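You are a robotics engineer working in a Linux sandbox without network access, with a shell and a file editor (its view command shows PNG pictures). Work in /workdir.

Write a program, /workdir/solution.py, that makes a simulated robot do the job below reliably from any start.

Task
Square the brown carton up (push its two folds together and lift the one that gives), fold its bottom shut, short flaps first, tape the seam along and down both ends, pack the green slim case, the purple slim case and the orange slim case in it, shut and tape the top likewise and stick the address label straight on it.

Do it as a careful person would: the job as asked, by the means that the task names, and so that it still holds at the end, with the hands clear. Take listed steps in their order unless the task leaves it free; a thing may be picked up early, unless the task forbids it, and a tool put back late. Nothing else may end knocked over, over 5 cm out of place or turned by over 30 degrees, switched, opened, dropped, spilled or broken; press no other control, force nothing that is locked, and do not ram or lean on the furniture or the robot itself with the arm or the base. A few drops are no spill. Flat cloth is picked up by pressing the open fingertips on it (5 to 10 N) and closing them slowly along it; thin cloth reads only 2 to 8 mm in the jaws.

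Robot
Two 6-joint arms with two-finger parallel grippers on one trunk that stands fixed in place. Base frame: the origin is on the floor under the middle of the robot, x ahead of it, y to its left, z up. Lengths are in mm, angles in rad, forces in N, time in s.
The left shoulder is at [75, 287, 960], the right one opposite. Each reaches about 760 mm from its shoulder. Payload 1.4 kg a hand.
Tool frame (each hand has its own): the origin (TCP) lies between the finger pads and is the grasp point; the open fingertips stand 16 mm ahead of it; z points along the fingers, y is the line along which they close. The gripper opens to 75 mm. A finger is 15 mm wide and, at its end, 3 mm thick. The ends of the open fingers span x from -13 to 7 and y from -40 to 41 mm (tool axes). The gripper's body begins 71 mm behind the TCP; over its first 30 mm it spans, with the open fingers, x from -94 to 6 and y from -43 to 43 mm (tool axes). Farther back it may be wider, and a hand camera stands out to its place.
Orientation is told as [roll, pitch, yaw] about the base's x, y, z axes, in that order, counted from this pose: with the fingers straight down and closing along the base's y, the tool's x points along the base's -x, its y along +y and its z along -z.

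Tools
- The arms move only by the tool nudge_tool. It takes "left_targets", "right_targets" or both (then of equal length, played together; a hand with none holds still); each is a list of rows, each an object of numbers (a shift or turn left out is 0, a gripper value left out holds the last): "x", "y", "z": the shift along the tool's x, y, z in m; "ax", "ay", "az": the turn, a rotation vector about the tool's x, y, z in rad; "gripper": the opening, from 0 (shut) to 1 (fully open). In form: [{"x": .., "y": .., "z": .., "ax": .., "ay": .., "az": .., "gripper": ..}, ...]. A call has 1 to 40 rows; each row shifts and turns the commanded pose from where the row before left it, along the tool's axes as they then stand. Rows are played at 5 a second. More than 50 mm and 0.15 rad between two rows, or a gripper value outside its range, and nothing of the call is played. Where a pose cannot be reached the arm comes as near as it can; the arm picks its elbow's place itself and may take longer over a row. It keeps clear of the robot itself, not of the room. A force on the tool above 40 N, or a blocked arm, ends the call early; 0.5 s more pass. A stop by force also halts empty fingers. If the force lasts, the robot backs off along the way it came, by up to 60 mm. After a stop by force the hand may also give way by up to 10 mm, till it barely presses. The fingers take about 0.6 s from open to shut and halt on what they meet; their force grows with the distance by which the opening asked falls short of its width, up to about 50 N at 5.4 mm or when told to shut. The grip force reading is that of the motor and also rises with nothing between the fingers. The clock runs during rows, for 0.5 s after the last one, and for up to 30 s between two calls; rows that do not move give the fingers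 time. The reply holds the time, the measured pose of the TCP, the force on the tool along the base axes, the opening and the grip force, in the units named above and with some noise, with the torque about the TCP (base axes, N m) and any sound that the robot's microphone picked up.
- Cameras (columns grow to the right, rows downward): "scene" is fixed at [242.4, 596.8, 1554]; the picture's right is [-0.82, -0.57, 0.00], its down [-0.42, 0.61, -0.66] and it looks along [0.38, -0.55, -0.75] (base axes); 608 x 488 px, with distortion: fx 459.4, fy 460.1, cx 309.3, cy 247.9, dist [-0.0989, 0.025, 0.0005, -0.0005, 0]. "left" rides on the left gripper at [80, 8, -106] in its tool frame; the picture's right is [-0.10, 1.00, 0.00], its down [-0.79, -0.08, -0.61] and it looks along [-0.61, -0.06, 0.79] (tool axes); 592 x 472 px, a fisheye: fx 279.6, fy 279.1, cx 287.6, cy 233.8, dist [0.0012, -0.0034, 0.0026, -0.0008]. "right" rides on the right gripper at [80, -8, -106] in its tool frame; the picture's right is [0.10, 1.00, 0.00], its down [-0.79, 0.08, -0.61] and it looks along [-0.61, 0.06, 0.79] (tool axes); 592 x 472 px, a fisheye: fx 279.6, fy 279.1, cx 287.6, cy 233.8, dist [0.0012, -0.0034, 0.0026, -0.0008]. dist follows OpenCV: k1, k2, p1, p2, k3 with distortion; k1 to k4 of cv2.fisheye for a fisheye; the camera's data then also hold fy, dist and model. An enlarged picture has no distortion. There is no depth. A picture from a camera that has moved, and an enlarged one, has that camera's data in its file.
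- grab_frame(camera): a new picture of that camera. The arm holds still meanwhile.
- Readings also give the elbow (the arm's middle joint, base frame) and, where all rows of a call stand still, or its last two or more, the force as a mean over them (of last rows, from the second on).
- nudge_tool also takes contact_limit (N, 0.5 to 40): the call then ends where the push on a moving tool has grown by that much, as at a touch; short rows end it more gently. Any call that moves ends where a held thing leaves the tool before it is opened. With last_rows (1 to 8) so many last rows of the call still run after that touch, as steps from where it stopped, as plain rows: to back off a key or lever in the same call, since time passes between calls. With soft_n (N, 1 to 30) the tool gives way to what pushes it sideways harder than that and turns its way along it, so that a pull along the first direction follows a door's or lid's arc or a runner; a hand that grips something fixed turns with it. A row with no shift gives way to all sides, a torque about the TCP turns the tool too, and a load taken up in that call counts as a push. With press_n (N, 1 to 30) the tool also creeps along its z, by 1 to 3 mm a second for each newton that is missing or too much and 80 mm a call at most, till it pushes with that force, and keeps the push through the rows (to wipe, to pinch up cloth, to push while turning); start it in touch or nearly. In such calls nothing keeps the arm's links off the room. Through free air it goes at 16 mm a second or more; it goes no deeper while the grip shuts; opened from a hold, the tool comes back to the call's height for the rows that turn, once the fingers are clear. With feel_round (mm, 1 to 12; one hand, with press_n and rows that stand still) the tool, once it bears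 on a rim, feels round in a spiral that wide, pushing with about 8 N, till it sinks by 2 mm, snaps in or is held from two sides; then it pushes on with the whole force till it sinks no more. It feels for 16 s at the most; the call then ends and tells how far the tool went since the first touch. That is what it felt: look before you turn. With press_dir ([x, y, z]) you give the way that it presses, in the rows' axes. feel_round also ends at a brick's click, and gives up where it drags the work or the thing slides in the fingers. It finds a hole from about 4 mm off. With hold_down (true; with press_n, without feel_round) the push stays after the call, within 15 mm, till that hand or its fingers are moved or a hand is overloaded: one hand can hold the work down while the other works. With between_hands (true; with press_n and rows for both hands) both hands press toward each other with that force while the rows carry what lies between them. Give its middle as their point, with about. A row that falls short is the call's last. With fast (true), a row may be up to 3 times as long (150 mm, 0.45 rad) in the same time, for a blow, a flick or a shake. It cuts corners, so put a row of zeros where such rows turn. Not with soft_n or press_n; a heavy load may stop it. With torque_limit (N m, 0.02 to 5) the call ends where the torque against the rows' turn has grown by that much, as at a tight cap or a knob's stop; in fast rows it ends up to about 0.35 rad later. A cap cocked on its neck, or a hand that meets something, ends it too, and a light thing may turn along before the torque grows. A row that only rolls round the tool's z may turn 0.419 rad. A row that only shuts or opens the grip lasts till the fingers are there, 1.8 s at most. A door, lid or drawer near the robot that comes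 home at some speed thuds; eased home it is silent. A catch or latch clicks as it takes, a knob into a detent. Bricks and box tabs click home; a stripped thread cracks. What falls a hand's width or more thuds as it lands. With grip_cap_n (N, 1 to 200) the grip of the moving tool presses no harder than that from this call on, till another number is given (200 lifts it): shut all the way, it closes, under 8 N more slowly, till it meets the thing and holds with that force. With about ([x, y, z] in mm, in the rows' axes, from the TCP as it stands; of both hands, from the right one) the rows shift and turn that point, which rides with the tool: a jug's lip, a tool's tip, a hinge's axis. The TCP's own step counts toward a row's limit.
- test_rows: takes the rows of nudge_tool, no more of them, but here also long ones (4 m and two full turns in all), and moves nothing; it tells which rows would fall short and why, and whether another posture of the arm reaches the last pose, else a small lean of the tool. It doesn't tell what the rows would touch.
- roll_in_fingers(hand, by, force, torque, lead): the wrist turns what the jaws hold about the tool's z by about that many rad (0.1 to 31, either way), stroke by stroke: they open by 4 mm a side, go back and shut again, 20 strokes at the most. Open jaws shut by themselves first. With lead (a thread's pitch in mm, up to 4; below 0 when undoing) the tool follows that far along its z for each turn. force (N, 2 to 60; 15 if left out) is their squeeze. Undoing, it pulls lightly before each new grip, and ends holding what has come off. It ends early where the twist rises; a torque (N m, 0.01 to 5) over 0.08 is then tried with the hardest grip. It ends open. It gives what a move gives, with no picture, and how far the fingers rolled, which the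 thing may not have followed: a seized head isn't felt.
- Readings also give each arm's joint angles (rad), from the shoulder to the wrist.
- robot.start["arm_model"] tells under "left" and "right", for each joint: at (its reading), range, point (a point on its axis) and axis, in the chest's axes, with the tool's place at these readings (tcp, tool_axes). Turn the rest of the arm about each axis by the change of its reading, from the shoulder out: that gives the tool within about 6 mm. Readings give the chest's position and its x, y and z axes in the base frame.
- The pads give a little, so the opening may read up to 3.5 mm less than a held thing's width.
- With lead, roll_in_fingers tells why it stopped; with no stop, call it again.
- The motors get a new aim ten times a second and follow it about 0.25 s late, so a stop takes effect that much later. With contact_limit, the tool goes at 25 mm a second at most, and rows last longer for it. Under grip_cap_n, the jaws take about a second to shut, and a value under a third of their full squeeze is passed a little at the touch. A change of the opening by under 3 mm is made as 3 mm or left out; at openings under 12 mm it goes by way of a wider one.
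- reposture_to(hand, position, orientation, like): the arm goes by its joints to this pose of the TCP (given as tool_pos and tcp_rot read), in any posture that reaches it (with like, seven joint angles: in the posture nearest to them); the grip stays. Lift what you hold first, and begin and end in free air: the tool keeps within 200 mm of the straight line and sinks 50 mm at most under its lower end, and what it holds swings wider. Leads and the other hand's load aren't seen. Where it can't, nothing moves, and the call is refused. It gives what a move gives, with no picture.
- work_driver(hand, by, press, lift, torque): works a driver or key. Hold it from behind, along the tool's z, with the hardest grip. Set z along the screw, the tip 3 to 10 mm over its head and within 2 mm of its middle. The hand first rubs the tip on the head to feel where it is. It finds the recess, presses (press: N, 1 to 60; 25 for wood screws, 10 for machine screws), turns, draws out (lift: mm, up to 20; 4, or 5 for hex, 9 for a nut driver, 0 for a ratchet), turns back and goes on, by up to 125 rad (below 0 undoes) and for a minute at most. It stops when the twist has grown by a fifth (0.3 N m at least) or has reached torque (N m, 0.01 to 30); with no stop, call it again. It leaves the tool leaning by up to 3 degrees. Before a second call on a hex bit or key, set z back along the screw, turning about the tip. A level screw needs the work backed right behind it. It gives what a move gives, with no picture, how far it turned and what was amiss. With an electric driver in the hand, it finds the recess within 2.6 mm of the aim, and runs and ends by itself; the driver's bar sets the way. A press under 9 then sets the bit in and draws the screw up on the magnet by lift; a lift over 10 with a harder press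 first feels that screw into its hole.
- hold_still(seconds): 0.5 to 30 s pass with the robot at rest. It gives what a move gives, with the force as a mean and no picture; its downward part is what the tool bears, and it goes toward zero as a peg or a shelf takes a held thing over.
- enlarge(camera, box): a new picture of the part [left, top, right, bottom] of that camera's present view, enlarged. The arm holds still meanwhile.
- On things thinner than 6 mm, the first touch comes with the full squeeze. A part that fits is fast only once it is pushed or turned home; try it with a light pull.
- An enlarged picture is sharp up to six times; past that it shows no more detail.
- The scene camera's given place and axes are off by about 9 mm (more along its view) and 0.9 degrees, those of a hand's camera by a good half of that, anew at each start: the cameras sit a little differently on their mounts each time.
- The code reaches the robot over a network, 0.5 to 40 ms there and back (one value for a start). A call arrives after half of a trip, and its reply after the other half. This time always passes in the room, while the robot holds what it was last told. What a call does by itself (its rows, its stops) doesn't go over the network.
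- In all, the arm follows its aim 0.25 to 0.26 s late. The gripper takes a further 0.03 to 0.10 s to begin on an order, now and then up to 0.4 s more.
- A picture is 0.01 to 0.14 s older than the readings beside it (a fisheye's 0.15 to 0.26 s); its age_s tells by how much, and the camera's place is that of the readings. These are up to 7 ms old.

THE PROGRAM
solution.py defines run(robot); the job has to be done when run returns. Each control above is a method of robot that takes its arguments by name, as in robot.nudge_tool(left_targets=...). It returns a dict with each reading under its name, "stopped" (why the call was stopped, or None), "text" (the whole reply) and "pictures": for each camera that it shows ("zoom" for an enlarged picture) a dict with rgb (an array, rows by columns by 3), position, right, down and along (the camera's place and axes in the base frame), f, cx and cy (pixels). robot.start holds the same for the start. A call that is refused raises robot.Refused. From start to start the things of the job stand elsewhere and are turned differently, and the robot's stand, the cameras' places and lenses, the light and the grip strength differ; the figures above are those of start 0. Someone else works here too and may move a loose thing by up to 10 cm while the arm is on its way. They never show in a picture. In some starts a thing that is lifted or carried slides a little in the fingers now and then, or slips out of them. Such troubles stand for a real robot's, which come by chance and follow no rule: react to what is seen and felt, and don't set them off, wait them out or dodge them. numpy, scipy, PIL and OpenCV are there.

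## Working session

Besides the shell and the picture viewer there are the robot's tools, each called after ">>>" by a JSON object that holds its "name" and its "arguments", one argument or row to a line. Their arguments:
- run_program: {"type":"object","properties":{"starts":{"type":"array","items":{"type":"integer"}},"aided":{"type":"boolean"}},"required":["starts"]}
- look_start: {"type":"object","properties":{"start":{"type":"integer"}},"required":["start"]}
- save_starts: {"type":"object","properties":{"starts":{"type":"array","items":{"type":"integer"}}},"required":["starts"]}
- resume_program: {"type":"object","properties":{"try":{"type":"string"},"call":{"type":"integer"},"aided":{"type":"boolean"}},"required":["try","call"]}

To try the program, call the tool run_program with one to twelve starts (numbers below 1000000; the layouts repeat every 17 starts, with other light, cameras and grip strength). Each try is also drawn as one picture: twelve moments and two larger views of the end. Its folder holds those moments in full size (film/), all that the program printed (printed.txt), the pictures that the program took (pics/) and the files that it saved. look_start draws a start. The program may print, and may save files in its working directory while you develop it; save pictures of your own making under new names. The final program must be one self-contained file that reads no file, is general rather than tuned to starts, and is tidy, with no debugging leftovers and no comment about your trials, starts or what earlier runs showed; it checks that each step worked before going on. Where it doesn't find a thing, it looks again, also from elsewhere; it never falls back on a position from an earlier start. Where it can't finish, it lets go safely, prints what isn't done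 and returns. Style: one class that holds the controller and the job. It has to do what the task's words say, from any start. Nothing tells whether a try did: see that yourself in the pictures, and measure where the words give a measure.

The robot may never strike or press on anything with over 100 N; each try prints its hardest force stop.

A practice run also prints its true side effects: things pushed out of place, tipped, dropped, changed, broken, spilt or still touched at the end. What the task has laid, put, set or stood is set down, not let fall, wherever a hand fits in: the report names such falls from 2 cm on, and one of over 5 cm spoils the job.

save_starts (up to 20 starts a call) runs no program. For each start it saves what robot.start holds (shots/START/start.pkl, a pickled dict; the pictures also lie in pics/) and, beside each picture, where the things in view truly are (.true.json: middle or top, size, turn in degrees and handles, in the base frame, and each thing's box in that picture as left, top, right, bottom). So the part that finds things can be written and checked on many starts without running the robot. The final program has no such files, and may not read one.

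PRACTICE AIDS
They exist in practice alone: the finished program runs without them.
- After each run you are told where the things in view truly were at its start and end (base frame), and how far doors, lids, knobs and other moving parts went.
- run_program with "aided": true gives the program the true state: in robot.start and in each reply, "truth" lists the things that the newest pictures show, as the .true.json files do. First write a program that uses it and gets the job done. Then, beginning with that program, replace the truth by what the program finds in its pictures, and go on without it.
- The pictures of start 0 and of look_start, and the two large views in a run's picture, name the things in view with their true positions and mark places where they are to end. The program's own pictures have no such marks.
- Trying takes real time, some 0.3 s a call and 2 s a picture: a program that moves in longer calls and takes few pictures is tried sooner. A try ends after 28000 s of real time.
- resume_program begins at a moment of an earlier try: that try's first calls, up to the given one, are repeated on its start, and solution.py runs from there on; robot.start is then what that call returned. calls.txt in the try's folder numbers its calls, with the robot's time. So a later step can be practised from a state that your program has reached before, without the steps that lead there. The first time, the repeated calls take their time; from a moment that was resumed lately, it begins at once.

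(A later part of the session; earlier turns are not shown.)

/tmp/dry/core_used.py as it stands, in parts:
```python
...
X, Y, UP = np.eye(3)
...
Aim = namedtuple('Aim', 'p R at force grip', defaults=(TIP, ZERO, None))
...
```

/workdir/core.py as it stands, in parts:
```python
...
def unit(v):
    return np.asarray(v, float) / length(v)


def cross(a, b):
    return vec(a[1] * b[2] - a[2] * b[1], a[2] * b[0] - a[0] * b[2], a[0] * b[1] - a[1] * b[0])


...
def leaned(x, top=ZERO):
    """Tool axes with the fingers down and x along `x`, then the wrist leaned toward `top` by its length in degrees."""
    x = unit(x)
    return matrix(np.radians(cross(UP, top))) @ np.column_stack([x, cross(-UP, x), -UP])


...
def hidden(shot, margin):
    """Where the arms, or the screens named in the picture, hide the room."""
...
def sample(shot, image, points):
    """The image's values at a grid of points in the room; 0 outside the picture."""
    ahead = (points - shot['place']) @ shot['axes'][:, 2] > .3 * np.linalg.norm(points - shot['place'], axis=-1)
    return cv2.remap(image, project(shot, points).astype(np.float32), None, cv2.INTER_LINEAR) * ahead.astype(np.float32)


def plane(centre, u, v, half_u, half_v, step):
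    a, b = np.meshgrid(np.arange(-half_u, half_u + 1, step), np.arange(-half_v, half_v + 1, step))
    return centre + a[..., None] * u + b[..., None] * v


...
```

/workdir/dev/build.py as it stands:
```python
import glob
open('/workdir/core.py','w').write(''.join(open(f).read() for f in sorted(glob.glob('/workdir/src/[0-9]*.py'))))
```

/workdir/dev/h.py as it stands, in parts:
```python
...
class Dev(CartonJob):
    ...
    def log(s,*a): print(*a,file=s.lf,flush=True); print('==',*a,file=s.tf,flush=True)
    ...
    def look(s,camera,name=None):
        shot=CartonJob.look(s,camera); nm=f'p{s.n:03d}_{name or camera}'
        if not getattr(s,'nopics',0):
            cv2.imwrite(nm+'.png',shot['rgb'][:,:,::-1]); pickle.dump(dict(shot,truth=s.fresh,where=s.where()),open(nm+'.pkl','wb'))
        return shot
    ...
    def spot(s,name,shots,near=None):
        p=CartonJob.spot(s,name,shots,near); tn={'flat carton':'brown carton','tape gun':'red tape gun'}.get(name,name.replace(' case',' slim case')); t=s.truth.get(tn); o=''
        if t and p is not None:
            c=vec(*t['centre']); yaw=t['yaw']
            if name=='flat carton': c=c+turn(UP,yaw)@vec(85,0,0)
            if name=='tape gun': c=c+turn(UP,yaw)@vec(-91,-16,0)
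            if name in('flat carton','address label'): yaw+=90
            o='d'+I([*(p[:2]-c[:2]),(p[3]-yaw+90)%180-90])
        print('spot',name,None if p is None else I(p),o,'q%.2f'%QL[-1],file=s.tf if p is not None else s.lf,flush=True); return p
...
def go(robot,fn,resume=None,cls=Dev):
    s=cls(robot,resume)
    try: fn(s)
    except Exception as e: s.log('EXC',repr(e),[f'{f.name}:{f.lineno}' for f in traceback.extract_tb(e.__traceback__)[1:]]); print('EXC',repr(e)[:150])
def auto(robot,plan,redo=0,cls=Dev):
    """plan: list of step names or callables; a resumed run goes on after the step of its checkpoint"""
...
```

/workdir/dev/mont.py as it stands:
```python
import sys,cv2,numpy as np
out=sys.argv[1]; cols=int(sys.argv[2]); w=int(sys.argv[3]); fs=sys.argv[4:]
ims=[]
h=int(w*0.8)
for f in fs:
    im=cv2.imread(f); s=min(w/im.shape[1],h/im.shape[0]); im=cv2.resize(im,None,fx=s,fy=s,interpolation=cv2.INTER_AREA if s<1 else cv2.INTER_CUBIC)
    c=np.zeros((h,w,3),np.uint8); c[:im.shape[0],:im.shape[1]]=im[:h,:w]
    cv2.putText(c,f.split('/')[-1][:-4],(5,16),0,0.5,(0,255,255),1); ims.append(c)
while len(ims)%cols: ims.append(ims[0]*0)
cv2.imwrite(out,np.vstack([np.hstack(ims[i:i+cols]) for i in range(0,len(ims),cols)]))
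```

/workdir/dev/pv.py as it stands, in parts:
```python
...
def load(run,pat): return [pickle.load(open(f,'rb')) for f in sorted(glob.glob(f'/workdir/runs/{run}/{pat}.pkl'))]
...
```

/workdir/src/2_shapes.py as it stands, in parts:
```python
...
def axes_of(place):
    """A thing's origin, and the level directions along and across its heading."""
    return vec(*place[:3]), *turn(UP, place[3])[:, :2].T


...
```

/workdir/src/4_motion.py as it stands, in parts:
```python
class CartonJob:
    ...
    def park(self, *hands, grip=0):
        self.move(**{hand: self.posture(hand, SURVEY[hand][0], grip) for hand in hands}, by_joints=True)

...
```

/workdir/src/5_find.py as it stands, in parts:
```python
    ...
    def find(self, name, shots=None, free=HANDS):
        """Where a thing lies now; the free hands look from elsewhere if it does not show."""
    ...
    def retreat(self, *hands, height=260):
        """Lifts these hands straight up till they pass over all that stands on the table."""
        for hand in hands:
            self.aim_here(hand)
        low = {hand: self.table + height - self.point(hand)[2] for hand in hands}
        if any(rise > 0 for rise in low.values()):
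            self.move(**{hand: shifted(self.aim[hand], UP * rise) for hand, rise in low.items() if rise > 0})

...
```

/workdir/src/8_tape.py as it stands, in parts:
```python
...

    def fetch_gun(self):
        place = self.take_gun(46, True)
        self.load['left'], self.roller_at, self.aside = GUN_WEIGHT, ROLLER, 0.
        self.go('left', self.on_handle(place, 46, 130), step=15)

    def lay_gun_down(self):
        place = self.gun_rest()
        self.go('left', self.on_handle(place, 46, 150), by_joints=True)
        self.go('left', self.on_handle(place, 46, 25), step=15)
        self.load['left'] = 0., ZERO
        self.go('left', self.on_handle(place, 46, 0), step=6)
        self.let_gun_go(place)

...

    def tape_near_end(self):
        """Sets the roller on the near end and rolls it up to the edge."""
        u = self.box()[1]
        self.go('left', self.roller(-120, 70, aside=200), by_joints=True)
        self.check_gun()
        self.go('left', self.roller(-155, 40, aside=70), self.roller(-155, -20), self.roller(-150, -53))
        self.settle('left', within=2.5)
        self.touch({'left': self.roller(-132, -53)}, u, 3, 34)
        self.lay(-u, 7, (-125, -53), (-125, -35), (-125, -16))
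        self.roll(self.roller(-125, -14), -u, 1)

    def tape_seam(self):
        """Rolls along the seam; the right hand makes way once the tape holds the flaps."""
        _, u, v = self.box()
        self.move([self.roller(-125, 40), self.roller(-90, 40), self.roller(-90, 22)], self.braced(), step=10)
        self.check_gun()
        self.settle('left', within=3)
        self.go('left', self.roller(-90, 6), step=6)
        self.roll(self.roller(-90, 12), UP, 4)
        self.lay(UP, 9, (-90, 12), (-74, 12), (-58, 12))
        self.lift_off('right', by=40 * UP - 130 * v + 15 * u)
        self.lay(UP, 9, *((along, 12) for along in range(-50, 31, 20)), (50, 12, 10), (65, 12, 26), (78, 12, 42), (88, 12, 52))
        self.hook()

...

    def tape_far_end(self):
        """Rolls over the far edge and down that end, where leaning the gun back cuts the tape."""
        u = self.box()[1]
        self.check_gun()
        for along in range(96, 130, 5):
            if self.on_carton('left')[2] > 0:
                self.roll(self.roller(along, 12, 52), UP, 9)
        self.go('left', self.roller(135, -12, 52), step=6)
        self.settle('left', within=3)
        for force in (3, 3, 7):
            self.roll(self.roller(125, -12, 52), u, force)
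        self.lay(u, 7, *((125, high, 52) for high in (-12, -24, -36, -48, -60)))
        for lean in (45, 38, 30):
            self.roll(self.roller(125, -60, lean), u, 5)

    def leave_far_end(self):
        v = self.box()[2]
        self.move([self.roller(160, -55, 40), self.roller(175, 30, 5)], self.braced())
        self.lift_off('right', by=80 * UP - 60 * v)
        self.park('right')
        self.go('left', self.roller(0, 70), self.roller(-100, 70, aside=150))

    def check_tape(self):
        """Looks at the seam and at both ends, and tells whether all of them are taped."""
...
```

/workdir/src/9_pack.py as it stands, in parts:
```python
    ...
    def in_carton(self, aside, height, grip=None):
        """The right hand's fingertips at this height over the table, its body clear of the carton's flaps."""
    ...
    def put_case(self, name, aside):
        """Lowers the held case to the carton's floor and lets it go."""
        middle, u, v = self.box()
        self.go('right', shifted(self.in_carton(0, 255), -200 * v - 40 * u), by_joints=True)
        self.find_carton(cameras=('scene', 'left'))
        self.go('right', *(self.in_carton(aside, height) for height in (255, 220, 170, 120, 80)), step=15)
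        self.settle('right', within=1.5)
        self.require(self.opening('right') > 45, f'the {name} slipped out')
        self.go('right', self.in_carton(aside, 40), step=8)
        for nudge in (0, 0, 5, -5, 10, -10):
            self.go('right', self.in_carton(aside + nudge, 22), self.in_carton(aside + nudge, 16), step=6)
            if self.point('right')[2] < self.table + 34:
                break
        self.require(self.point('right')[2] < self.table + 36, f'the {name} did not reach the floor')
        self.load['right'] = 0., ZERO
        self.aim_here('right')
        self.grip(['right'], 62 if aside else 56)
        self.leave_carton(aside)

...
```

```bash
cd /workdir; dev/L; dev/T 094 440 530| grep -E "put_case|spread|follow|leave" | cut -c1-130; ls runs/094_start4/*.png | sed 's/.*\///' | tr '\n' ' '
```

```text
--- 094_start4
resumed ('092_start4', 426) 1.09
spot purple case None q-0.06
 #476>> the right forearm leant on something, up to 5 N
spot orange case None q0.24
 #522>> the right forearm leant on something, up to 6 N
CK 525 pack TRUE [392,26,792,-6] B l90 r90 f90 b90 sq90 T l-1 r-1 f0 b1 t814
CK 553 back TRUE [390,67,792,23] B l90 r90 f90 b90 sq90 T l-1 r-1 f0 b1 t845
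CK 646 shut_flaps TRUE [390,64,792,24] B l90 r90 f90 b90 sq90 T l90 r90 f90 b85 t978
#441 put_case r p[379,58,819] e[1,3,2] r[0,0,0] F[0,0,0] g51 m0.40
#443 put_case r p[377,57,777] e[-1,1,0] r[0,0,0] F[0,0,0] g51 m0.50
#444 put_case r p[380,59,766] e[2,4,12] r[1,0,0] F[0,0,-4] g51 m0.56
#445 put_case r p[381,61,764] e[1,1,-2] r[0,0,0] F[0,0,1] g62 m0.54
#446 leave_carton r p[377,53,792] e[-1,-2,-8] r[-1,1,0] F[0,0,2] g62 m0.43
#447 leave_carton r p[394,58,957] e[1,4,-1] r[0,0,0] F[0,-1,0] g0 m0.31
#467 put_case r p[341,-179,995] e[3,2,2] r[0,0,0] F[0,0,-1] g51 m0.37
follow standing [382,19,790,-2,90,0,0,-2,5] q0.92 l0.001 TRUE [388,21,792,-3] B l90 r90 f90 b90 sq90 T l0 r1 f1 b1
#470 put_case r p[376,-11,818] e[0,6,0] r[1,0,0] F[0,-1,0] g51 m0.13
#475 put_case r p[374,-14,780] e[0,3,3] r[1,0,0] F[0,0,-1] g51 m0.23
#476 put_case r p[383,-8,765] e[8,8,12] r[2,-2,0] F[-1,-1,-4] g51 m0.29
#477 put_case r p[379,-8,761] e[-3,0,-4] r[0,1,0] F[0,0,1] g62 m0.31
#478 leave_carton r p[372,-18,794] e[-2,-1,-5] r[-1,1,0] F[0,0,2] g62 m0.16
#479 leave_carton r p[390,-16,956] e[0,1,-2] r[0,1,0] F[0,0,1] g0 m0.07
#481 spread_cases r p[374,22,791] e[-1,3,-1] r[0,0,0] F[0,0,0] g0 m0.37
#486 spread_cases r p[376,23,759] e[0,4,1] r[1,0,0] F[0,0,0] g0 m0.47
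#487 spread_cases r p[376,24,758] e[1,5,0] r[1,-1,0] F[0,-1,0] g54 m0.47
#488 spread_cases r p[376,24,758] e[1,5,0] r[1,-1,0] F[0,-1,0] g46 m0.47
#489 leave_carton r p[373,19,793] e[-2,-1,-7] r[-1,1,0] F[0,0,2] g46 m0.35
#490 leave_carton r p[390,21,957] e[-1,2,-1] r[0,0,0] F[0,0,0] g0 m0.22
#512 put_case r p[347,-177,992] e[4,2,-1] r[0,0,0] F[-1,0,1] g51 m0.38
follow standing [389,21,790,-4,90,0,0,-2,5] q0.82 l0.000 TRUE [392,22,792,-4] B l90 r90 f90 b90 sq90 T l-1 r-2 f0 b1
#515 put_case r p[383,26,818] e[0,4,1] r[0,0,0] F[0,-1,0] g51 m0.29
#520 put_case r p[383,21,777] e[1,0,0] r[0,0,0] F[0,0,0] g51 m0.39
#521 put_case r p[388,26,766] e[6,4,12] r[2,-1,0] F[-1,0,-4] g51 m0.46
#522 put_case r p[390,27,766] e[2,1,0] r[0,0,0] F[0,0,0] g56 m0.45
#523 leave_carton r p[381,19,791] e[-1,-3,-8] r[-1,1,0] F[0,0,2] g56 m0.33
#524 leave_carton r p[397,22,957] e[-1,2,0] r[0,1,0] F[0,0,0] g0 m0.19
follow standing [390,26,790,-6,90,0,0,3,4] q0.87 l0.013 TRUE [392,26,792,-6] B l90 r90 f90 b90 sq90 T l-1 r-1 f0 b1
follow standing [390,25,790,-6,90,0,0,3,4] q0.87 l0.013 TRUE [392,26,792,-6] B l90 r90 f90 b90 sq90 T l-1 r-1 f0 b1
film.png p427_left.png p428_right.png p429_scene.png p431_left.png p432_right.png p433_scene.png p439_scene.png p440_left.png p448_right.png p449_left.png p450_right.png p451_scene.png p454_left.png p455_right.png p456_scene.png p458_left.png p459_right.png p460_scene.png p468_scene.png p469_left.png p480_right.png p491_right.png p492_left.png p493_right.png p494_scene.png p497_left.png p498_right.png p499_scene.png p501_left.png p502_right.png p503_scene.png p513_scene.png p514_left.png p525_right.png p527_left.png p528_right.png p529_scene.png p530_left.png p531_right.png p532_scene.png p533_left.png p534_right.png p535_scene.png p537_left.png p538_right.png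 p539_scene.png p551_left.png p552_right.png p553_scene.png p554_left.png p555_right.png p556_scene.png p574_left.png p575_right.png p576_scene.png p592_scene.png p593_right.png p605_scene.png p606_left.png p614_left.png p615_right.png p616_scene.png p634_scene.png p635_left.png p645_scene.png p646_left.png 
```

```bash
cd /workdir/runs/094_start4; python3 /workdir/dev/mont.py /workdir/dev/a.png 3 480 p448_right.png p480_right.png p491_right.png p525_right.png p529_scene.png p527_left.png
```

```text
(no output)
```

View /workdir/dev/a.png

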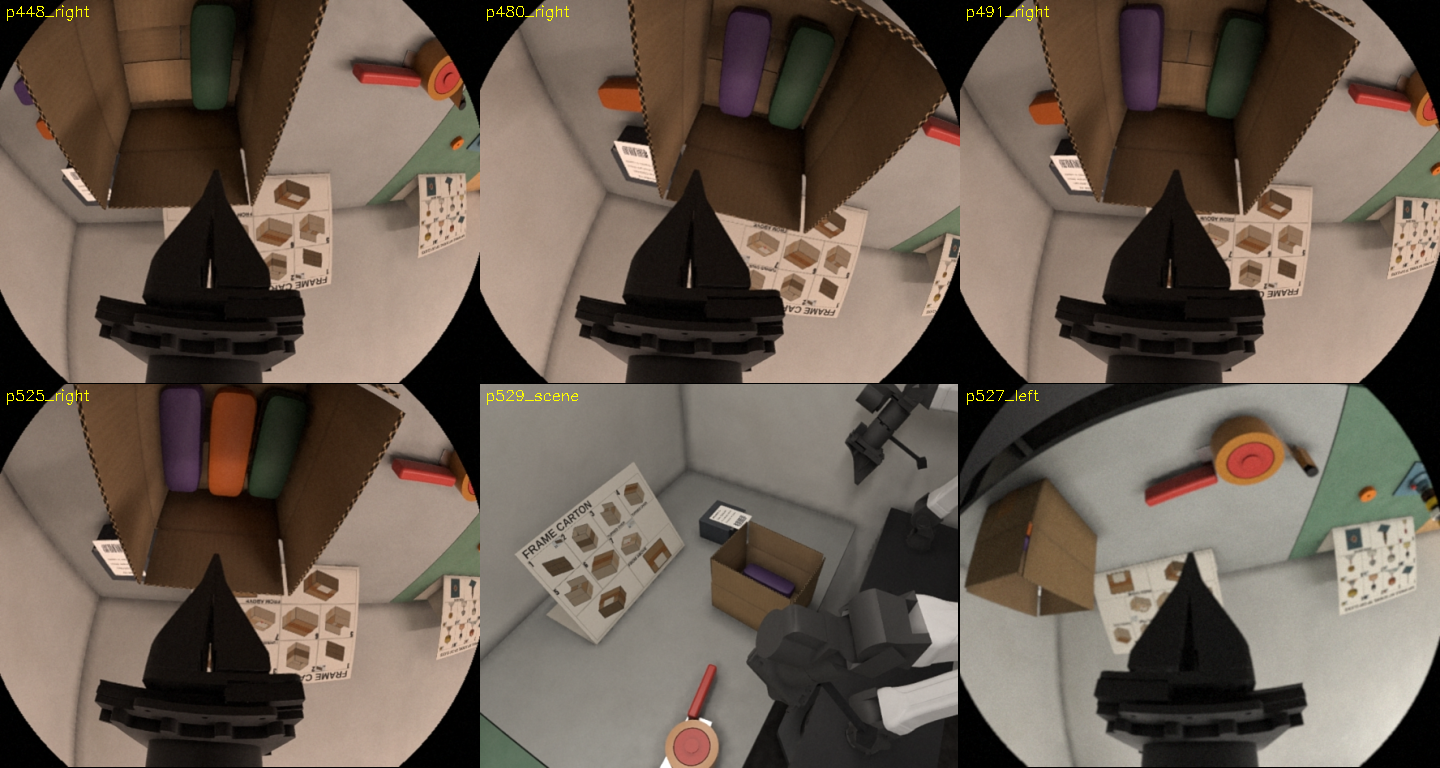

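```bash
cd /workdir; python3 - <<'E'
p='src/9_pack.py'; s=open(p).read()
s=s.replace("self.in_carton(aside + nudge, 22), self.in_carton(aside + nudge, 16), step=6)","self.in_carton(aside + nudge, 21), step=6)")
open(p,'w').write(s)
E
cat > solution.py <<'E'
import sys; sys.path.insert(0,'/workdir/dev')
from h import *
def ct(s): s.log('taped',s.check_tape())
def lab(s):
    p=s.find('address label'); o,a,c=axes_of(p); a*=np.sign(a[0]); c=cross(UP,a); o[2]=s.table+75
    s.go('right',Aim(o-120*a+60*UP,leaned(-a,-45*a),grip=30),by_joints=True,rest=2); s.look('right')
    s.go('right',Aim(o-100*a+10*UP,leaned(-a,-65*a),grip=30),rest=2); s.look('right'); s.look('scene')
    s.retreat('right'); s.park('right')
def run(robot): auto(robot,[0,'fetch_gun','tape_near_end','tape_seam','tape_far_end','leave_far_end','lay_gun_down',ct,lab])
E
```

```text
(no output)
```

>>> {"name": "resume_program", "arguments": {
  "try": "094_start4",
  "call": 646,
  "aided": true
}}

```text
start 4: the program ran to its end; ended at 1147 s after 118 calls; force stops 0; side effects: none; picture: runs/095_start4/film.png
truly, at the start (base frame, mm): brown carton middle [435.0, 235.0, 742.0], turned -90.0 degrees; green slim case middle [317.0, -175.0, 759.0], turned -90.0 degrees; brown carton inside top [390.0, 235.0, 828.0], turned -90.0 degrees; purple slim case middle [401.0, -175.0, 759.0], turned -90.0 degrees; orange slim case middle [485.0, -175.0, 759.0], turned -90.0 degrees; address label middle [605.0, -180.0, 815.0], turned -90.0 degrees; brown carton right bottom flap middle [345.0, 40.0, 745.0], turned to -0.0 degrees (shut 90.0, open 0.0); brown carton back bottom flap middle [341.0, 65.0, 752.0], turned to 0.0 degrees (shut 90.0, open 0.0); brown carton back wall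 middle [435.0, 65.0, 752.0], turned to 178.0 degrees (shut 90.0, open 0.0); brown carton front bottom flap middle [341.0, 235.0, 742.0], turned to 0.0 degrees (shut 90.0, open 0.0); brown carton left bottom flap middle [345.0, 260.0, 749.0], turned to 0.0 degrees (shut 90.0, open 0.0); brown carton back top flap middle [529.0, 65.0, 752.0], turned to 0.0 degrees (shut 90.0, open 0.0); brown carton left wall middle [435.0, 260.0, 749.0], turned to 2.0 degrees (shut 90.0, open 0.0); label feeder middle [631.0, -180.0, 777.0], turned -90.0 degrees; brown carton front top flap middle [529.0, 235.0, 742.0], turned to 0.0 degrees (shut 90.0, open 0.0); brown carton left top flap middle [525.0, 260.0, 749.0], turned to 0.0 degrees (shut 90.0, open 0.0)
truly, at the end (base frame, mm): brown carton middle [355.0, 144.0, 792.0], turned 27.0 degrees; green slim case middle [326.0, -179.0, 759.0], turned -73.0 degrees; address label middle [605.0, -180.0, 815.0], turned -90.0 degrees; red tape gun middle [371.0, 421.0, 769.0], turned 100.0 degrees; brown carton front top flap middle [375.0, 106.0, 843.0], turned to 90.2 degrees (shut 90.0, open 0.0); brown carton left top flap middle [334.0, 35.0, 839.0], turned to 89.9 degrees (shut 90.0, open 0.0); brown carton left wall middle [296.0, 15.0, 792.0], turned to 89.8 degrees (shut 90.0, open 0.0); brown carton back top flap middle [415.0, 28.0, 843.0], turned to 90.2 degrees (shut 90.0, open 0.0); brown carton back wall middle [435.0, -10.0, 792.0], turned to 90.2 degrees (shut 90.0, open 0.0); brown carton right top flap middle [456.0, 98.0, 839.0], turned to 89.9 degrees (shut 90.0, open 0.0); brown carton front bottom flap middle [375.0, 106.0, 742.0], turned to 90.0 degrees (shut 90.0, open 0.0); brown carton right wall middle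 [494.0, 118.0, 792.0], turned to 89.8 degrees (shut 90.0, open 0.0); label feeder middle [631.0, -180.0, 777.0], turned -90.0 degrees
truly, parts that move: brown carton right bottom flap turns from 90 (shut) to 0 (open) degrees: -0 at the start, -0 to 89.8 on the way, 89.7 at the end; brown carton back bottom flap turns from 90 (shut) to 0 (open) degrees: 0 at the start, 0 to 90 on the way, 90 at the end; brown carton back wall turns from 90 (shut) to 0 (open) degrees: 178 at the start, 90.2 to 178 on the way, 90.2 at the end; brown carton front bottom flap turns from 90 (shut) to 0 (open) degrees: 0 at the start, 0 to 90 on the way, 90 at the end; brown carton left bottom flap turns from 90 (shut) to 0 (open) degrees: 0 at the start, 0 to 89.8 on the way, 89.7 at the end; brown carton back top flap turns from 90 (shut) to 0 (open) degrees: 0 at the start, 0 to 90.3 on the way, 90.2 at the end; brown carton left wall turns from 90 (shut) to 0 (open) degrees: 2 at the start, 2 to 89.8 on the way, 89.8 at the end; brown carton front top flap turns from 90 (shut) to 0 (open) degrees: 0 at the start, -6.7 to 90.3 on the way, 90.2 at the end
```

```bash
cd /workdir; dev/L; dev/T 095 646 | grep -E "roll \[|gun \[|follow" | cut -c1-110; ls runs/095_start4/*.png | sed 's/.*\///' | tr '\n' ' '
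```

```text
--- 095_start4
resumed ('094_start4', 646) 10.21
CK 665 fetch_gun TRUE [395,67,792,27] B l90 r90 f90 b90 sq90 T l90 r90 f90 b86 t1000
CK 681 tape_near_end TRUE [395,67,792,27] B l90 r90 f90 b90 sq90 T l90 r90 f90 b86 t1022
CK 709 tape_seam TRUE [395,67,792,27] B l90 r90 f90 b90 sq90 T l90 r90 f90 b90 t1062
CK 730 tape_far_end TRUE [395,67,792,27] B l90 r90 f90 b90 sq90 T l90 r90 f90 b90 t1085
CK 734 leave_far_end TRUE [395,67,792,27] B l90 r90 f90 b90 sq90 T l90 r90 f90 b90 t1097
CK 740 lay_gun_down TRUE [395,67,792,27] B l90 r90 f90 b90 sq90 T l90 r90 f90 b90 t1112
taped False
CK 754 ct TRUE [395,67,792,27] B l90 r90 f90 b90 sq90 T l90 r90 f90 b90 t1136
CK 764 lab TRUE [395,67,792,27] B l90 r90 f90 b90 sq90 T l90 r90 f90 b90 t1147
spot tape gun [392,340,734,100] d[-2,4,1] q0.83
    gun [0.1 0.  7.5] q1.00
    roll [-122,-2,-43] [11,-25,-21] [4,38,2] ['rip']
    roll [-122,0,-29] [10,-18,-15] [4,38,2] ['rip']
    roll [-121,2,-14] [9,-12,-10] [4,38,2] ['rip']
    roll [-115,1,-9] [2,-15,-12] [4,38,3] []
    gun [1.8 0.  4.5] q1.00
    roll [-88,2,19] [1,-9,-8] [5,38,3] []
    roll [-90,9,14] [1,-11,-14] [5,38,3] []
    roll [-72,2,13] [0,-5,-10] [5,38,3] ['rip']
    roll [-58,1,13] [1,-5,-10] [5,38,3] ['rip']
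    roll [-51,1,13] [1,-4,-9] [15,-94,30] []
    roll [-30,0,14] [1,-4,-9] [15,-94,30] ['rip']
    roll [-13,1,13] [1,-4,-9] [15,-95,30] ['rip']
    roll [8,0,13] [1,-4,-9] [16,-96,30] ['rip']
    roll [30,2,12] [1,-5,-10] [16,-95,30] ['rip']
    roll [62,0,12] [0,-3,-8] [16,-95,30] ['rip']
    roll [76,-5,11] [0,-1,-8] [16,-95,30] ['rip']
    roll [88,-6,11] [0,0,-9] [16,-95,31] ['rip']
    roll [99,-4,11] [0,0,-10] [16,-95,31] ['rip']
follow standing [394,68,790,26,90,90,90,90,90] q0.99 l0.000 TRUE [395,67,792,27] B l90 r90 f90 b90 sq90 T l90 
    gun [3.6 0.  5.1] q0.99
    roll [97,-4,10] [0,0,-9] [-118,1,-13] []
    roll [100,0,10] [0,0,-9] [-118,1,-13] []
    roll [106,2,10] [0,0,-9] [-118,1,-13] []
    roll [130,2,-11] [-1,-1,-6] [-119,1,-13] []
    roll [121,9,2] [-3,-2,-2] [-120,1,-13] []
    roll [119,-2,3] [-3,-1,-5] [-119,1,-13] []
    roll [123,-5,2] [-8,-1,-7] [-120,1,-13] []
    roll [124,-3,2] [-8,0,-7] [-120,1,-13] []
    roll [123,-3,2] [-8,-1,-9] [-120,1,-13] []
    roll [122,-3,3] [-9,-1,-12] [-120,1,-13] []
    roll [121,-4,3] [-10,-2,-14] [-120,1,-13] []
    roll [121,-7,3] [-10,-2,-16] [-120,1,-13] []
    roll [120,-12,5] [-7,-2,-17] [-120,1,-14] []
    roll [130,-9,-33] [-6,-1,-10] [-120,1,-14] ['rip, snap']
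    roll [133,-9,-30] [-5,-1,-11] [-120,1,-13] []
follow standing [392,64,790,28,90,90,90,90,87] q0.92 l0.004 TRUE [395,67,792,27] B l90 r90 f90 b90 sq90 T l90 
film.png p647_left.png p648_right.png p649_scene.png p651_left.png p652_right.png p653_scene.png p667_left.png p683_left.png p701_right.png p710_left.png p741_left.png p742_right.png p743_scene.png p744_scene.png p747_left.png p752_right.png p755_left.png p756_right.png p757_scene.png p759_right.png p761_right.png p762_scene.png 
```

```bash
cd /workdir; dev/T 095 708 734 | grep -v "roll \[" | grep -v " r p" | cut -c1-130; dev/T 085 368 396 | grep -v "roll \[" | grep -v " r p" | cut -c1-130; cd runs/095_start4; python3 /workdir/dev/mont.py /workdir/dev/a.png 3 480 p744_scene.png p747_left.png p752_right.png p759_right.png p761_right.png p762_scene.png
```

```text
== CK 709 tape_seam TRUE [395,67,792,27] B l90 r90 f90 b90 sq90 T l90 r90 f90 b90 t1062
    gun [3.6 0.  5.1] q0.99
#711 roll l p[478,103,853] e[2,-3,0] r[0,-1,-1] F[0,0,-9] g22 m0.27
#712 roll l p[480,108,852] e[-1,0,-1] r[0,0,-1] F[0,0,-9] g22 m0.26
#713 roll l p[485,112,852] e[-1,2,0] r[0,-1,-2] F[0,0,-9] g22 m0.26
#714 roll l p[506,122,831] e[16,10,-21] r[2,-5,-1] F[0,-1,-6] g22 m0.26
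#715 tape_far_end l p[514,125,845] e[3,2,15] r[0,-1,-1] F[-1,-1,-3] g22 m0.24
#720 roll l p[495,126,845] e[-19,1,14] r[-1,3,-4] F[-2,-2,-2] g22 m0.24
#721 roll l p[498,114,846] e[-1,-3,15] r[-1,2,0] F[-3,-3,-5] g22 m0.25
#722 roll l p[502,113,844] e[5,-3,14] r[-1,0,1] F[-7,-4,-7] g22 m0.25
#723 roll l p[503,115,844] e[2,-3,14] r[-1,1,0] F[-7,-4,-7] g22 m0.25
#724 roll l p[503,115,844] e[1,-3,26] r[-1,0,0] F[-7,-4,-9] g22 m0.25
#725 roll l p[502,115,845] e[0,-4,39] r[-2,1,0] F[-7,-5,-12] g22 m0.25
#726 roll l p[501,113,845] e[1,-4,51] r[-3,2,0] F[-8,-6,-14] g22 m0.25
#727 roll l p[502,110,846] e[3,-7,63] r[-4,3,1] F[-8,-6,-16] g22 m0.25
#728 roll l p[503,106,847] e[5,-11,65] r[-5,4,3] F[-5,-5,-17] g22 m0.26
  #729>> heard: rip, snap
#729 roll l p[511,113,810] e[13,-4,27] r[-1,-1,2] F[-5,-3,-10] g22 m0.28
#730 roll l p[514,115,813] e[7,-7,30] r[-3,1,2] F[-4,-3,-11] g22 m0.30
== CK 730 tape_far_end TRUE [395,67,792,27] B l90 r90 f90 b90 sq90 T l90 r90 f90 b90 t1085
#731 leave_far_end l p[552,141,883] e[5,0,11] r[-1,-1,0] F[1,-1,-2] g22 m0.36
#734 leave_far_end l p[245,157,927] e[10,2,15] r[0,-3,-1] F[4,-7,-5] g22 m0.22
== CK 734 leave_far_end TRUE [395,67,792,27] B l90 r90 f90 b90 sq90 T l90 r90 f90 b90 t1097
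#368 roll l p[355,-9,943] e[3,1,2] r[0,-1,0] F[0,-1,-4] g22 m0.71
#369 roll l p[353,-7,945] e[1,4,2] r[1,0,0] F[1,-3,-11] g22 m0.71
#370 roll l p[367,-8,944] e[-3,-6,-1] r[0,0,-2] F[0,0,-7] g22 m0.74
#371 roll l p[387,3,944] e[-2,-3,1] r[0,0,-1] F[0,1,-9] g22 m0.77
== aside -24 [-33,-26,18] []
#372 lift_off l p[390,7,969] e[3,4,-6] r[1,1,1] F[-1,1,1] g22 m0.88
== [] TRUE [405,35,876,24] B l90 r90 f90 b90 sq90 T l0 r1 f1 b2
#373 lat l p[349,1,943] e[0,5,-5] r[1,1,0] F[0,-1,0] g22 m0.72
#376 lat l p[352,-9,941] e[3,-4,9] r[-1,-1,-1] F[0,0,-1] g22 m0.66
#377 roll l p[350,-6,943] e[0,-1,2] r[0,-1,-1] F[0,0,-4] g22 m0.69
  #378>> heard: rip
#378 roll l p[351,-5,945] e[1,0,2] r[0,-1,-1] F[1,0,-9] g22 m0.70
#379 roll l p[368,3,944] e[0,-1,-1] r[1,0,-1] F[0,1,-8] g22 m0.73
#380 roll l p[389,12,944] e[3,0,0] r[0,-1,-1] F[0,1,-8] g22 m0.75
== aside -18 [-27,-19,17] ['heard: rip']
  #381>> heard: snap
#381 lift_off l p[393,14,1072] e[5,2,-1] r[0,0,-1] F[-1,0,1] g22 m0.89
== ['heard: rip', 'heard: snap'] TRUE [404,37,876,24] B l90 r90 f90 b90 sq90 T l0 r1 f1 b1
#382 lat l p[349,7,944] e[2,7,-5] r[1,1,1] F[0,-1,0] g22 m0.71
#385 lat l p[355,-4,942] e[8,-4,9] r[-1,-1,1] F[-1,1,0] g22 m0.65
  #386>> heard: rip
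#386 roll l p[348,3,944] e[1,3,2] r[0,0,0] F[1,-2,-6] g22 m0.68
#387 roll l p[349,3,944] e[1,3,1] r[0,0,0] F[1,-3,-10] g22 m0.69
  #388>> heard: rip
#388 roll l p[363,1,944] e[-3,-7,0] r[0,0,-2] F[0,0,-7] g22 m0.71
  #389>> heard: rip
#389 roll l p[381,12,943] e[-2,-4,-1] r[0,0,-1] F[0,2,-8] g22 m0.74
== aside -13 [-34,-15,17] ['heard: rip', 'heard: rip', 'heard: rip']
  #390>> heard: snap
#390 lift_off l p[384,13,1071] e[3,1,-2] r[0,1,0] F[-1,0,1] g22 m0.91
== ['heard: rip', 'heard: rip', 'heard: rip', 'heard: snap'] TRUE [405,36,876,24] B l90 r90 f90 b90 sq90 T l0 r1 f1 b1
#391 lat l p[341,17,944] e[-1,6,-5] r[1,1,0] F[1,-2,-1] g22 m0.67
  #393>> heard: rip
#394 lat l p[350,5,948] e[8,-7,15] r[-1,-2,-1] F[0,0,-1] g22 m0.62
#395 roll l p[343,11,950] e[1,-1,2] r[0,-1,-1] F[0,0,-4] g22 m0.67
#396 roll l p[341,14,951] e[-1,2,1] r[1,0,-1] F[1,-2,-10] g22 m0.68
  #397>> heard: rip
```

View /workdir/dev/a.png

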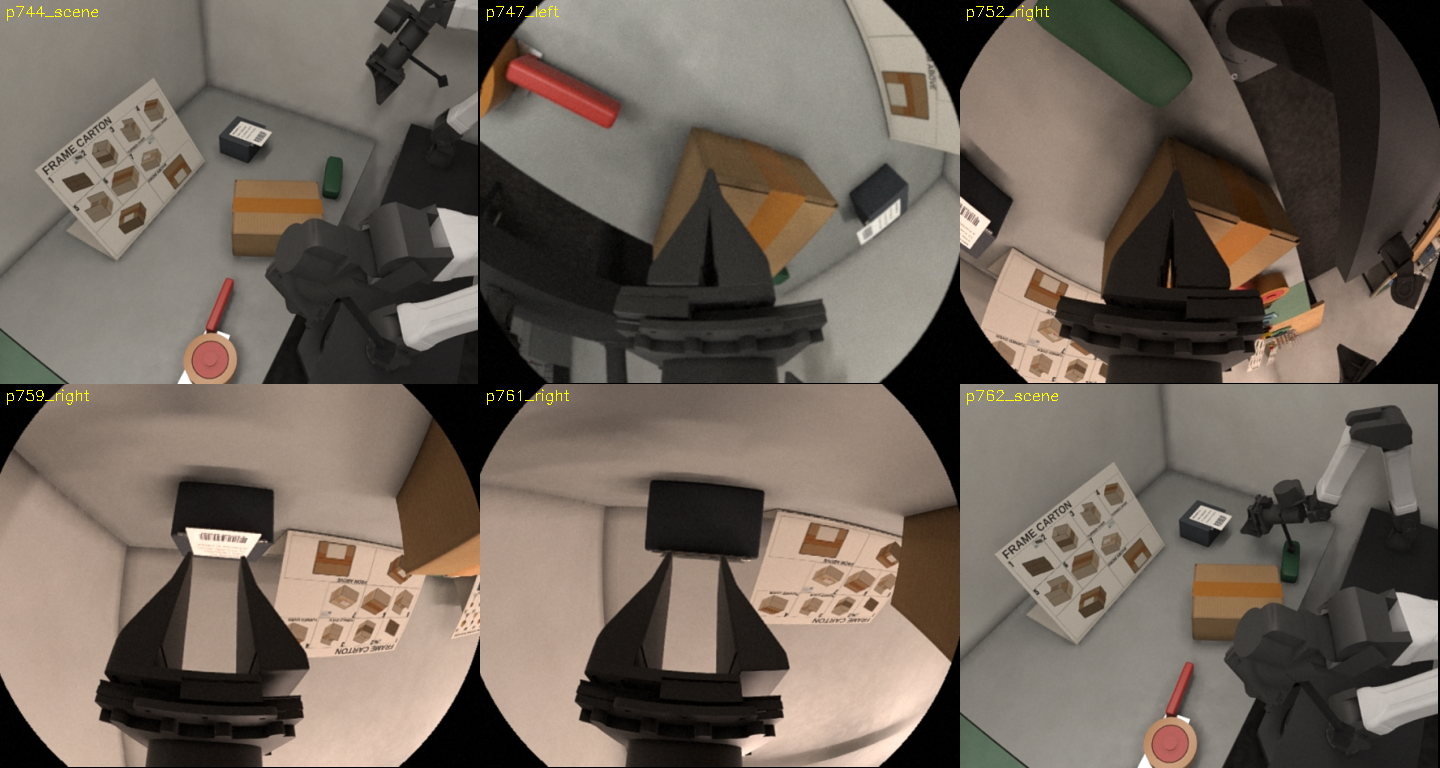

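```bash
cd /workdir; awk '/^#/{n=substr($1,2)+0} n>=714&&n<=720' runs/095_start4/trace.txt | grep " l p" | cut -c1-140; grep -n "tape_far_end" runs/085_start4/trace.txt | grep " l p" | sed -E 's/<[a-z_]+:[0-9]+//g' | cut -c1-130;  grep -A1 "tape_far_end" runs/085_start4/trace.txt | grep "roll \["; ls runs/095_start4/film; grep -n "CK" runs/085_start4/log.txt | cut -c1-60
```

```text
#714 t1066 roll:1222<_ro:100<tape_far_end:1294<main:90 l p[506,122,831] e[16,10,-21] r[2,-5,-1] F[0,-1,-6] g22 m0.26
#715 t1068 tape_far_end:1295<main:90 l p[514,125,845] e[3,2,15] r[0,-1,-1] F[-1,-1,-3] g22 m0.24
#716 t1069 settle:697<tape_far_end:1296<main:90 l p[513,124,841] e[1,1,11] r[0,0,-1] F[0,-1,-2] g22 m0.24
#717 t1070 settle:697<tape_far_end:1296<main:90 l p[516,124,835] e[5,0,5] r[0,-1,0] F[-1,0,-1] g22 m0.24
#718 t1071 settle:697<tape_far_end:1296<main:90 l p[518,123,832] e[6,0,1] r[0,-1,1] F[-1,0,0] g22 m0.24
#719 t1072 settle:697<tape_far_end:1296<main:90 l p[514,125,830] e[3,2,0] r[0,-1,0] F[0,0,0] g22 m0.24
#720 t1073 roll:1222<_ro:100<tape_far_end:1298<main:90 l p[495,126,845] e[-19,1,14] r[-1,3,-4] F[-2,-2,-2] g22 m0.24
99:#316 t504 roll:1192 l p[502,76,936] e[2,-3,0] r[0,0,0] F[1,1,-9] g22 m0.30
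102:#317 t505 roll:1192 l p[505,80,936] e[1,-1,0] r[0,1,0] F[1,1,-9] g22 m0.30
105:#318 t506 roll:1192 l p[509,85,936] e[0,2,0] r[0,1,0] F[1,1,-9] g22 m0.29
108:#319 t507 roll:1192 l p[534,101,885] e[20,16,-51] r[3,-4,1] F[1,-1,-1] g22 m0.29
111:#320 t509 tape_far_end:1248 l p[533,93,917] e[-2,-1,3] r[0,0,0] F[0,0,0] g22 m0.27
112:#321 t510 settle:681 l p[535,95,916] e[-1,0,1] r[0,1,0] F[0,0,0] g22 m0.27
113:#322 t511 roll:1192 l p[523,94,911] e[-12,-1,-3] r[-1,4,-1] F[-1,-1,1] g22 m0.27
117:#323 t512 roll:1192 l p[523,91,906] e[-1,1,-9] r[-1,2,0] F[-2,-1,3] g22 m0.28
120:#324 t513 roll:1192 l p[527,89,909] e[3,0,-6] r[0,1,1] F[-7,-3,4] g22 m0.28
123:#325 t514 roll:1192 l p[526,89,911] e[0,-2,8] r[-1,1,1] F[-7,-2,2] g22 m0.28
126:#326 t515 roll:1192 l p[526,88,907] e[0,-3,15] r[-1,1,1] F[-7,-2,-1] g22 m0.28
130:#327 t516 roll:1192 l p[524,90,885] e[-1,0,3] r[0,2,1] F[-7,-2,-1] g22 m0.28
134:#328 t517 roll:1192 l p[523,91,873] e[-1,1,0] r[0,2,1] F[-7,-3,-1] g22 m0.28
137:#329 t518 roll:1192 l p[522,90,863] e[-1,0,-2] r[0,1,1] F[-6,-3,-1] g22 m0.28
140:#330 t520 roll:1192 l p[520,91,853] e[-2,2,-11] r[0,2,0] F[-4,-2,1] g22 m0.30
144:#331 t521 roll:1192 l p[521,90,860] e[0,2,-5] r[-1,2,1] F[-4,-3,3] g22 m0.32
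147:#332 t522 roll:1192 l p[522,89,870] e[1,0,5] r[-1,2,1] F[-4,-3,1] g22 m0.35
    roll [96,-4,10] [1,1,-9] [-113,2,-3] ['rip']
    roll [101,-1,9] [1,1,-9] [-113,2,-3] []
    roll [107,2,10] [1,0,-9] [-113,2,-3] []
    roll [136,7,-41] [0,-1,-1] [-114,2,-3] []
    roll [123,4,-15] [-2,0,1] [-115,1,-3] []
    roll [122,1,-21] [-3,0,3] [-115,0,-2] ['rip']
    roll [125,-2,-18] [-7,0,4] [-117,0,-2] []
    roll [124,-2,-16] [-7,0,2] [-119,-1,-2] []
    roll [123,-2,-19] [-8,1,-1] [-119,-1,-2] []
    roll [122,0,-41] [-7,0,-1] [-119,-1,-2] ['rip']
    roll [122,1,-54] [-7,0,-1] [-119,-1,-2] ['rip']
    roll [121,1,-64] [-7,0,-1] [-119,-1,-2] []
    roll [119,3,-73] [-5,0,1] [-119,-1,-2] []
    roll [120,2,-67] [-5,-1,3] [-121,-1,-2] ['snap']
    roll [121,0,-57] [-5,-1,1] [-122,-2,-2] []
00_669s.png
01_704s.png
02_782s.png
03_824s.png
04_914s.png
05_965s.png
06_984s.png
07_1037s.png
08_1113s.png
09_1113s.png
10_1142s.png
11_1147s.png
2:CK 276 fetch_gun TRUE [415,33,876,23] B l90 r90 f90 b84 sq
3:CK 290 tape_near_end TRUE [415,33,876,23] B l90 r90 f90 b8
4:CK 315 tape_seam TRUE [412,39,876,23] B l90 r90 f90 b90 sq
5:CK 332 tape_far_end TRUE [404,36,876,24] B l90 r90 f90 b90
6:CK 336 leave_far_end TRUE [404,36,876,24] B l90 r90 f90 b9
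21:CK 399 lat TRUE [404,36,876,24] B l90 r90 f90 b90 sq90 T 
22:CK 405 lay_gun_down TRUE [404,36,876,24] B l90 r90 f90 b9
23:CK 419 chk TRUE [404,36,876,24] B l90 r90 f90 b90 sq90 T 
```

```bash
cd /workdir; C=3 W=600 dev/F 095 5 6 7
```

```text
(no output)
```

View /workdir/dev/a.png

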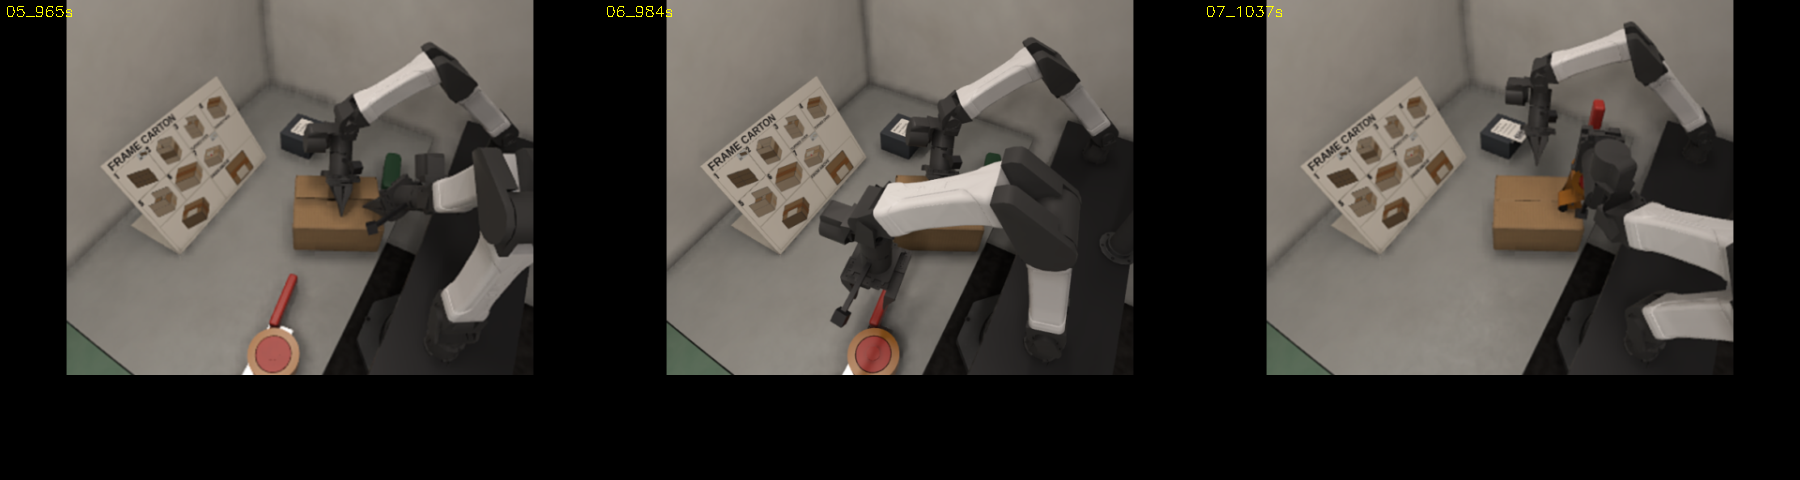

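```bash
cd /workdir; python3 dev/build.py; cat > /tmp/t1.py <<'E'
import sys,pickle,glob
import core; sys.modules["core_used"]=core
from core import *
np.set_printoptions(precision=2,suppress=True,linewidth=200)
for run,ck in (('095_start4',754),('085_start4',419),('082_start4',None),('081_start4',None)):
    cks=sorted(glob.glob(f'runs/{run}/ck*.pk'),key=lambda f:int(f.split('ck')[-1][:-3]))
    d=pickle.load(open(f'runs/{run}/ck{ck}.pk' if ck else cks[-1],'rb')); m,u,v=axes_of(d['places']['carton']); top=m+52.5*UP
    fs=[f for f in sorted(glob.glob(f'runs/{run}/p*.pkl')) if int(f.split('/')[-1][1:4])<=d['n']][-3:]
    print(run,d['n'],[f.split('/')[-1] for f in fs])
    for f in fs:
        s=pickle.load(open(f,'rb')); raw=np.log(cv2.GaussianBlur(s['rgb'].astype(np.float32),(0,0),.8)+3); w=raw[...,0]-raw[...,2]; ok=(~hidden(s,3)).astype(np.float32)
        for out,along,places in (-u,-UP,(14,32,50)),(UP,u,range(-100,101,20)),(u,-UP,(14,32,50)):
            if unit(s['place']-top-113*out*abs(out@u))@out<.2: continue
            o=[]
            for p in places:
                c=top+113.5*u*(out@u)+along*p
                g=[plane(c+k*v,along,v,4,10,2) for k in(0,48,-48)]
                val=[sample(s,w,x).mean() if sample(s,ok,x).min()>.9 else np.nan for x in g]
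                o.append(val[0]-np.nanmean(val[1:]) if not np.isnan(val[1:]).all() else np.nan)
            print('  ',s['camera'],out.round(1),np.array(o))
E
PYTHONPATH=/workdir dev/py /tmp/t1.py
```

```text
Traceback (most recent call last):
  File "/tmp/t1.py", line 2, in <module>
    import core; sys.modules["core_used"]=core
    ^^^^^^^^^^^
  File "/workdir/core.py", line 7, in <module>
    import cv2
ModuleNotFoundError: No module named 'cv2'
```

```bash
cd /workdir; cp /tmp/t1.py dev/t1.py; sed -i '1a sys.path.insert(0,"/workdir")' dev/t1.py; dev/py dev/t1.py 2>&1 | grep -v Warn
```

```text
095_start4 754 ['p744_scene.pkl', 'p747_left.pkl', 'p752_right.pkl']
   scene [0. 0. 1.] [0.86 0.83 0.69 0.68 0.67 0.66 0.66 0.66 0.65 0.67 0.69]
   left [0. 0. 1.] [ nan  nan  nan  nan  nan  nan  nan  nan  nan 0.63 0.64]
   left [0.9 0.5 0. ] [0.3  0.26 0.22]
   right [-0.9 -0.5 -0. ] [0.91 0.73 0.54]
   right [0. 0. 1.] [0.43  nan  nan  nan  nan  nan  nan  nan  nan  nan  nan]
085_start4 419 ['p409_scene.pkl', 'p412_left.pkl', 'p417_right.pkl']
   scene [0. 0. 1.] [0.7  0.69 0.69 0.7  0.68 0.68 0.69 0.69 0.68 0.69 0.71]
   left [0. 0. 1.] [ nan  nan  nan  nan  nan  nan  nan  nan  nan 0.61 0.61]
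   left [0.9 0.4 0. ] [0.33 0.28 0.28]
   right [-0.9 -0.4 -0. ] [1.07 0.96 0.83]
   right [0. 0. 1.] [0.33 0.49  nan  nan  nan  nan  nan  nan  nan  nan  nan]
082_start4 356 ['p346_scene.pkl', 'p349_left.pkl', 'p354_right.pkl']
   scene [0. 0. 1.] [0.7  0.7  0.69 0.68 0.67 0.69 0.68 0.68 0.68 0.7  0.71]
   left [0. 0. 1.] [ nan  nan  nan  nan  nan  nan  nan  nan  nan 0.61 0.61]
   left [0.9 0.5 0. ] [0.   0.   0.01]
   right [-0.9 -0.5 -0. ] [1.   1.01 0.82]
   right [0. 0. 1.] [0.22 0.42  nan  nan  nan  nan  nan  nan  nan  nan  nan]
081_start4 360 ['p350_scene.pkl', 'p353_left.pkl', 'p358_right.pkl']
   scene [0. 0. 1.] [0.71 0.68 0.69 0.69 0.69 0.68 0.7  0.7  0.71 0.7  0.73]
   left [0. 0. 1.] [ nan  nan  nan  nan  nan  nan  nan  nan  nan 0.61 0.6 ]
   left [0.9 0.4 0. ] [-0.01  0.01 -0.  ]
   right [-0.9 -0.4 -0. ] [0.97 0.92 0.67]
   right [0. 0. 1.] [0.29 0.47  nan  nan  nan  nan  nan  nan  nan  nan  nan]
```

```bash
cd /workdir; find runs pics -iname "*zoom*png" -o -iname "*leaf*png" | head -12; dev/py - <<'E'
import json
for k in (0,):
    t=json.load(open('/workdir/shots/0/pics/000_scene.true.json')) if __import__('os').path.exists('/workdir/shots/0/pics/000_scene.true.json') else None
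    print([x for x in (t if isinstance(t,list) else t.get('things',t)) if 'label' in str(x)[:60] or 'inside' in str(x)[:60]] if t else __import__('os').listdir('/workdir/shots/0'))
E
```

```text
runs/022_start4/pics/004_zoom.png
runs/022_start4/pics/005_zoom.png
runs/022_start4/pics/007_zoom.png
runs/022_start4/pics/006_zoom.png
runs/022_start4/pics/003_zoom.png
runs/022_start4/pics/002_zoom.png
runs/029_start4/p024_zoom.png
runs/029_start4/pics/029_zoom.png
runs/005_start4/pics/012_zoom.png
runs/005_start4/pics/009_zoom.png
runs/005_start4/pics/014_zoom.png
runs/005_start4/pics/006_zoom.png
[{'name': 'brown carton inside', 'top': [490.0, 235.0, 828.0], 'size': [208.0, 158.0], 'yaw': -90.0}, {'name': 'address label', 'centre': [705.0, -180.0, 815.0], 'size': [76.0, 114.0, 0.0], 'yaw': -90.0, 'tilt': 0, 'foot_top_z': [814.0, 816.0], 'box': [304, 158, 357, 190]}]
```

```bash
cd /workdir; python3 dev/mont.py dev/a.png 3 520 runs/022_start4/pics/00[2-7]_zoom.png
```

```text
(no output)
```

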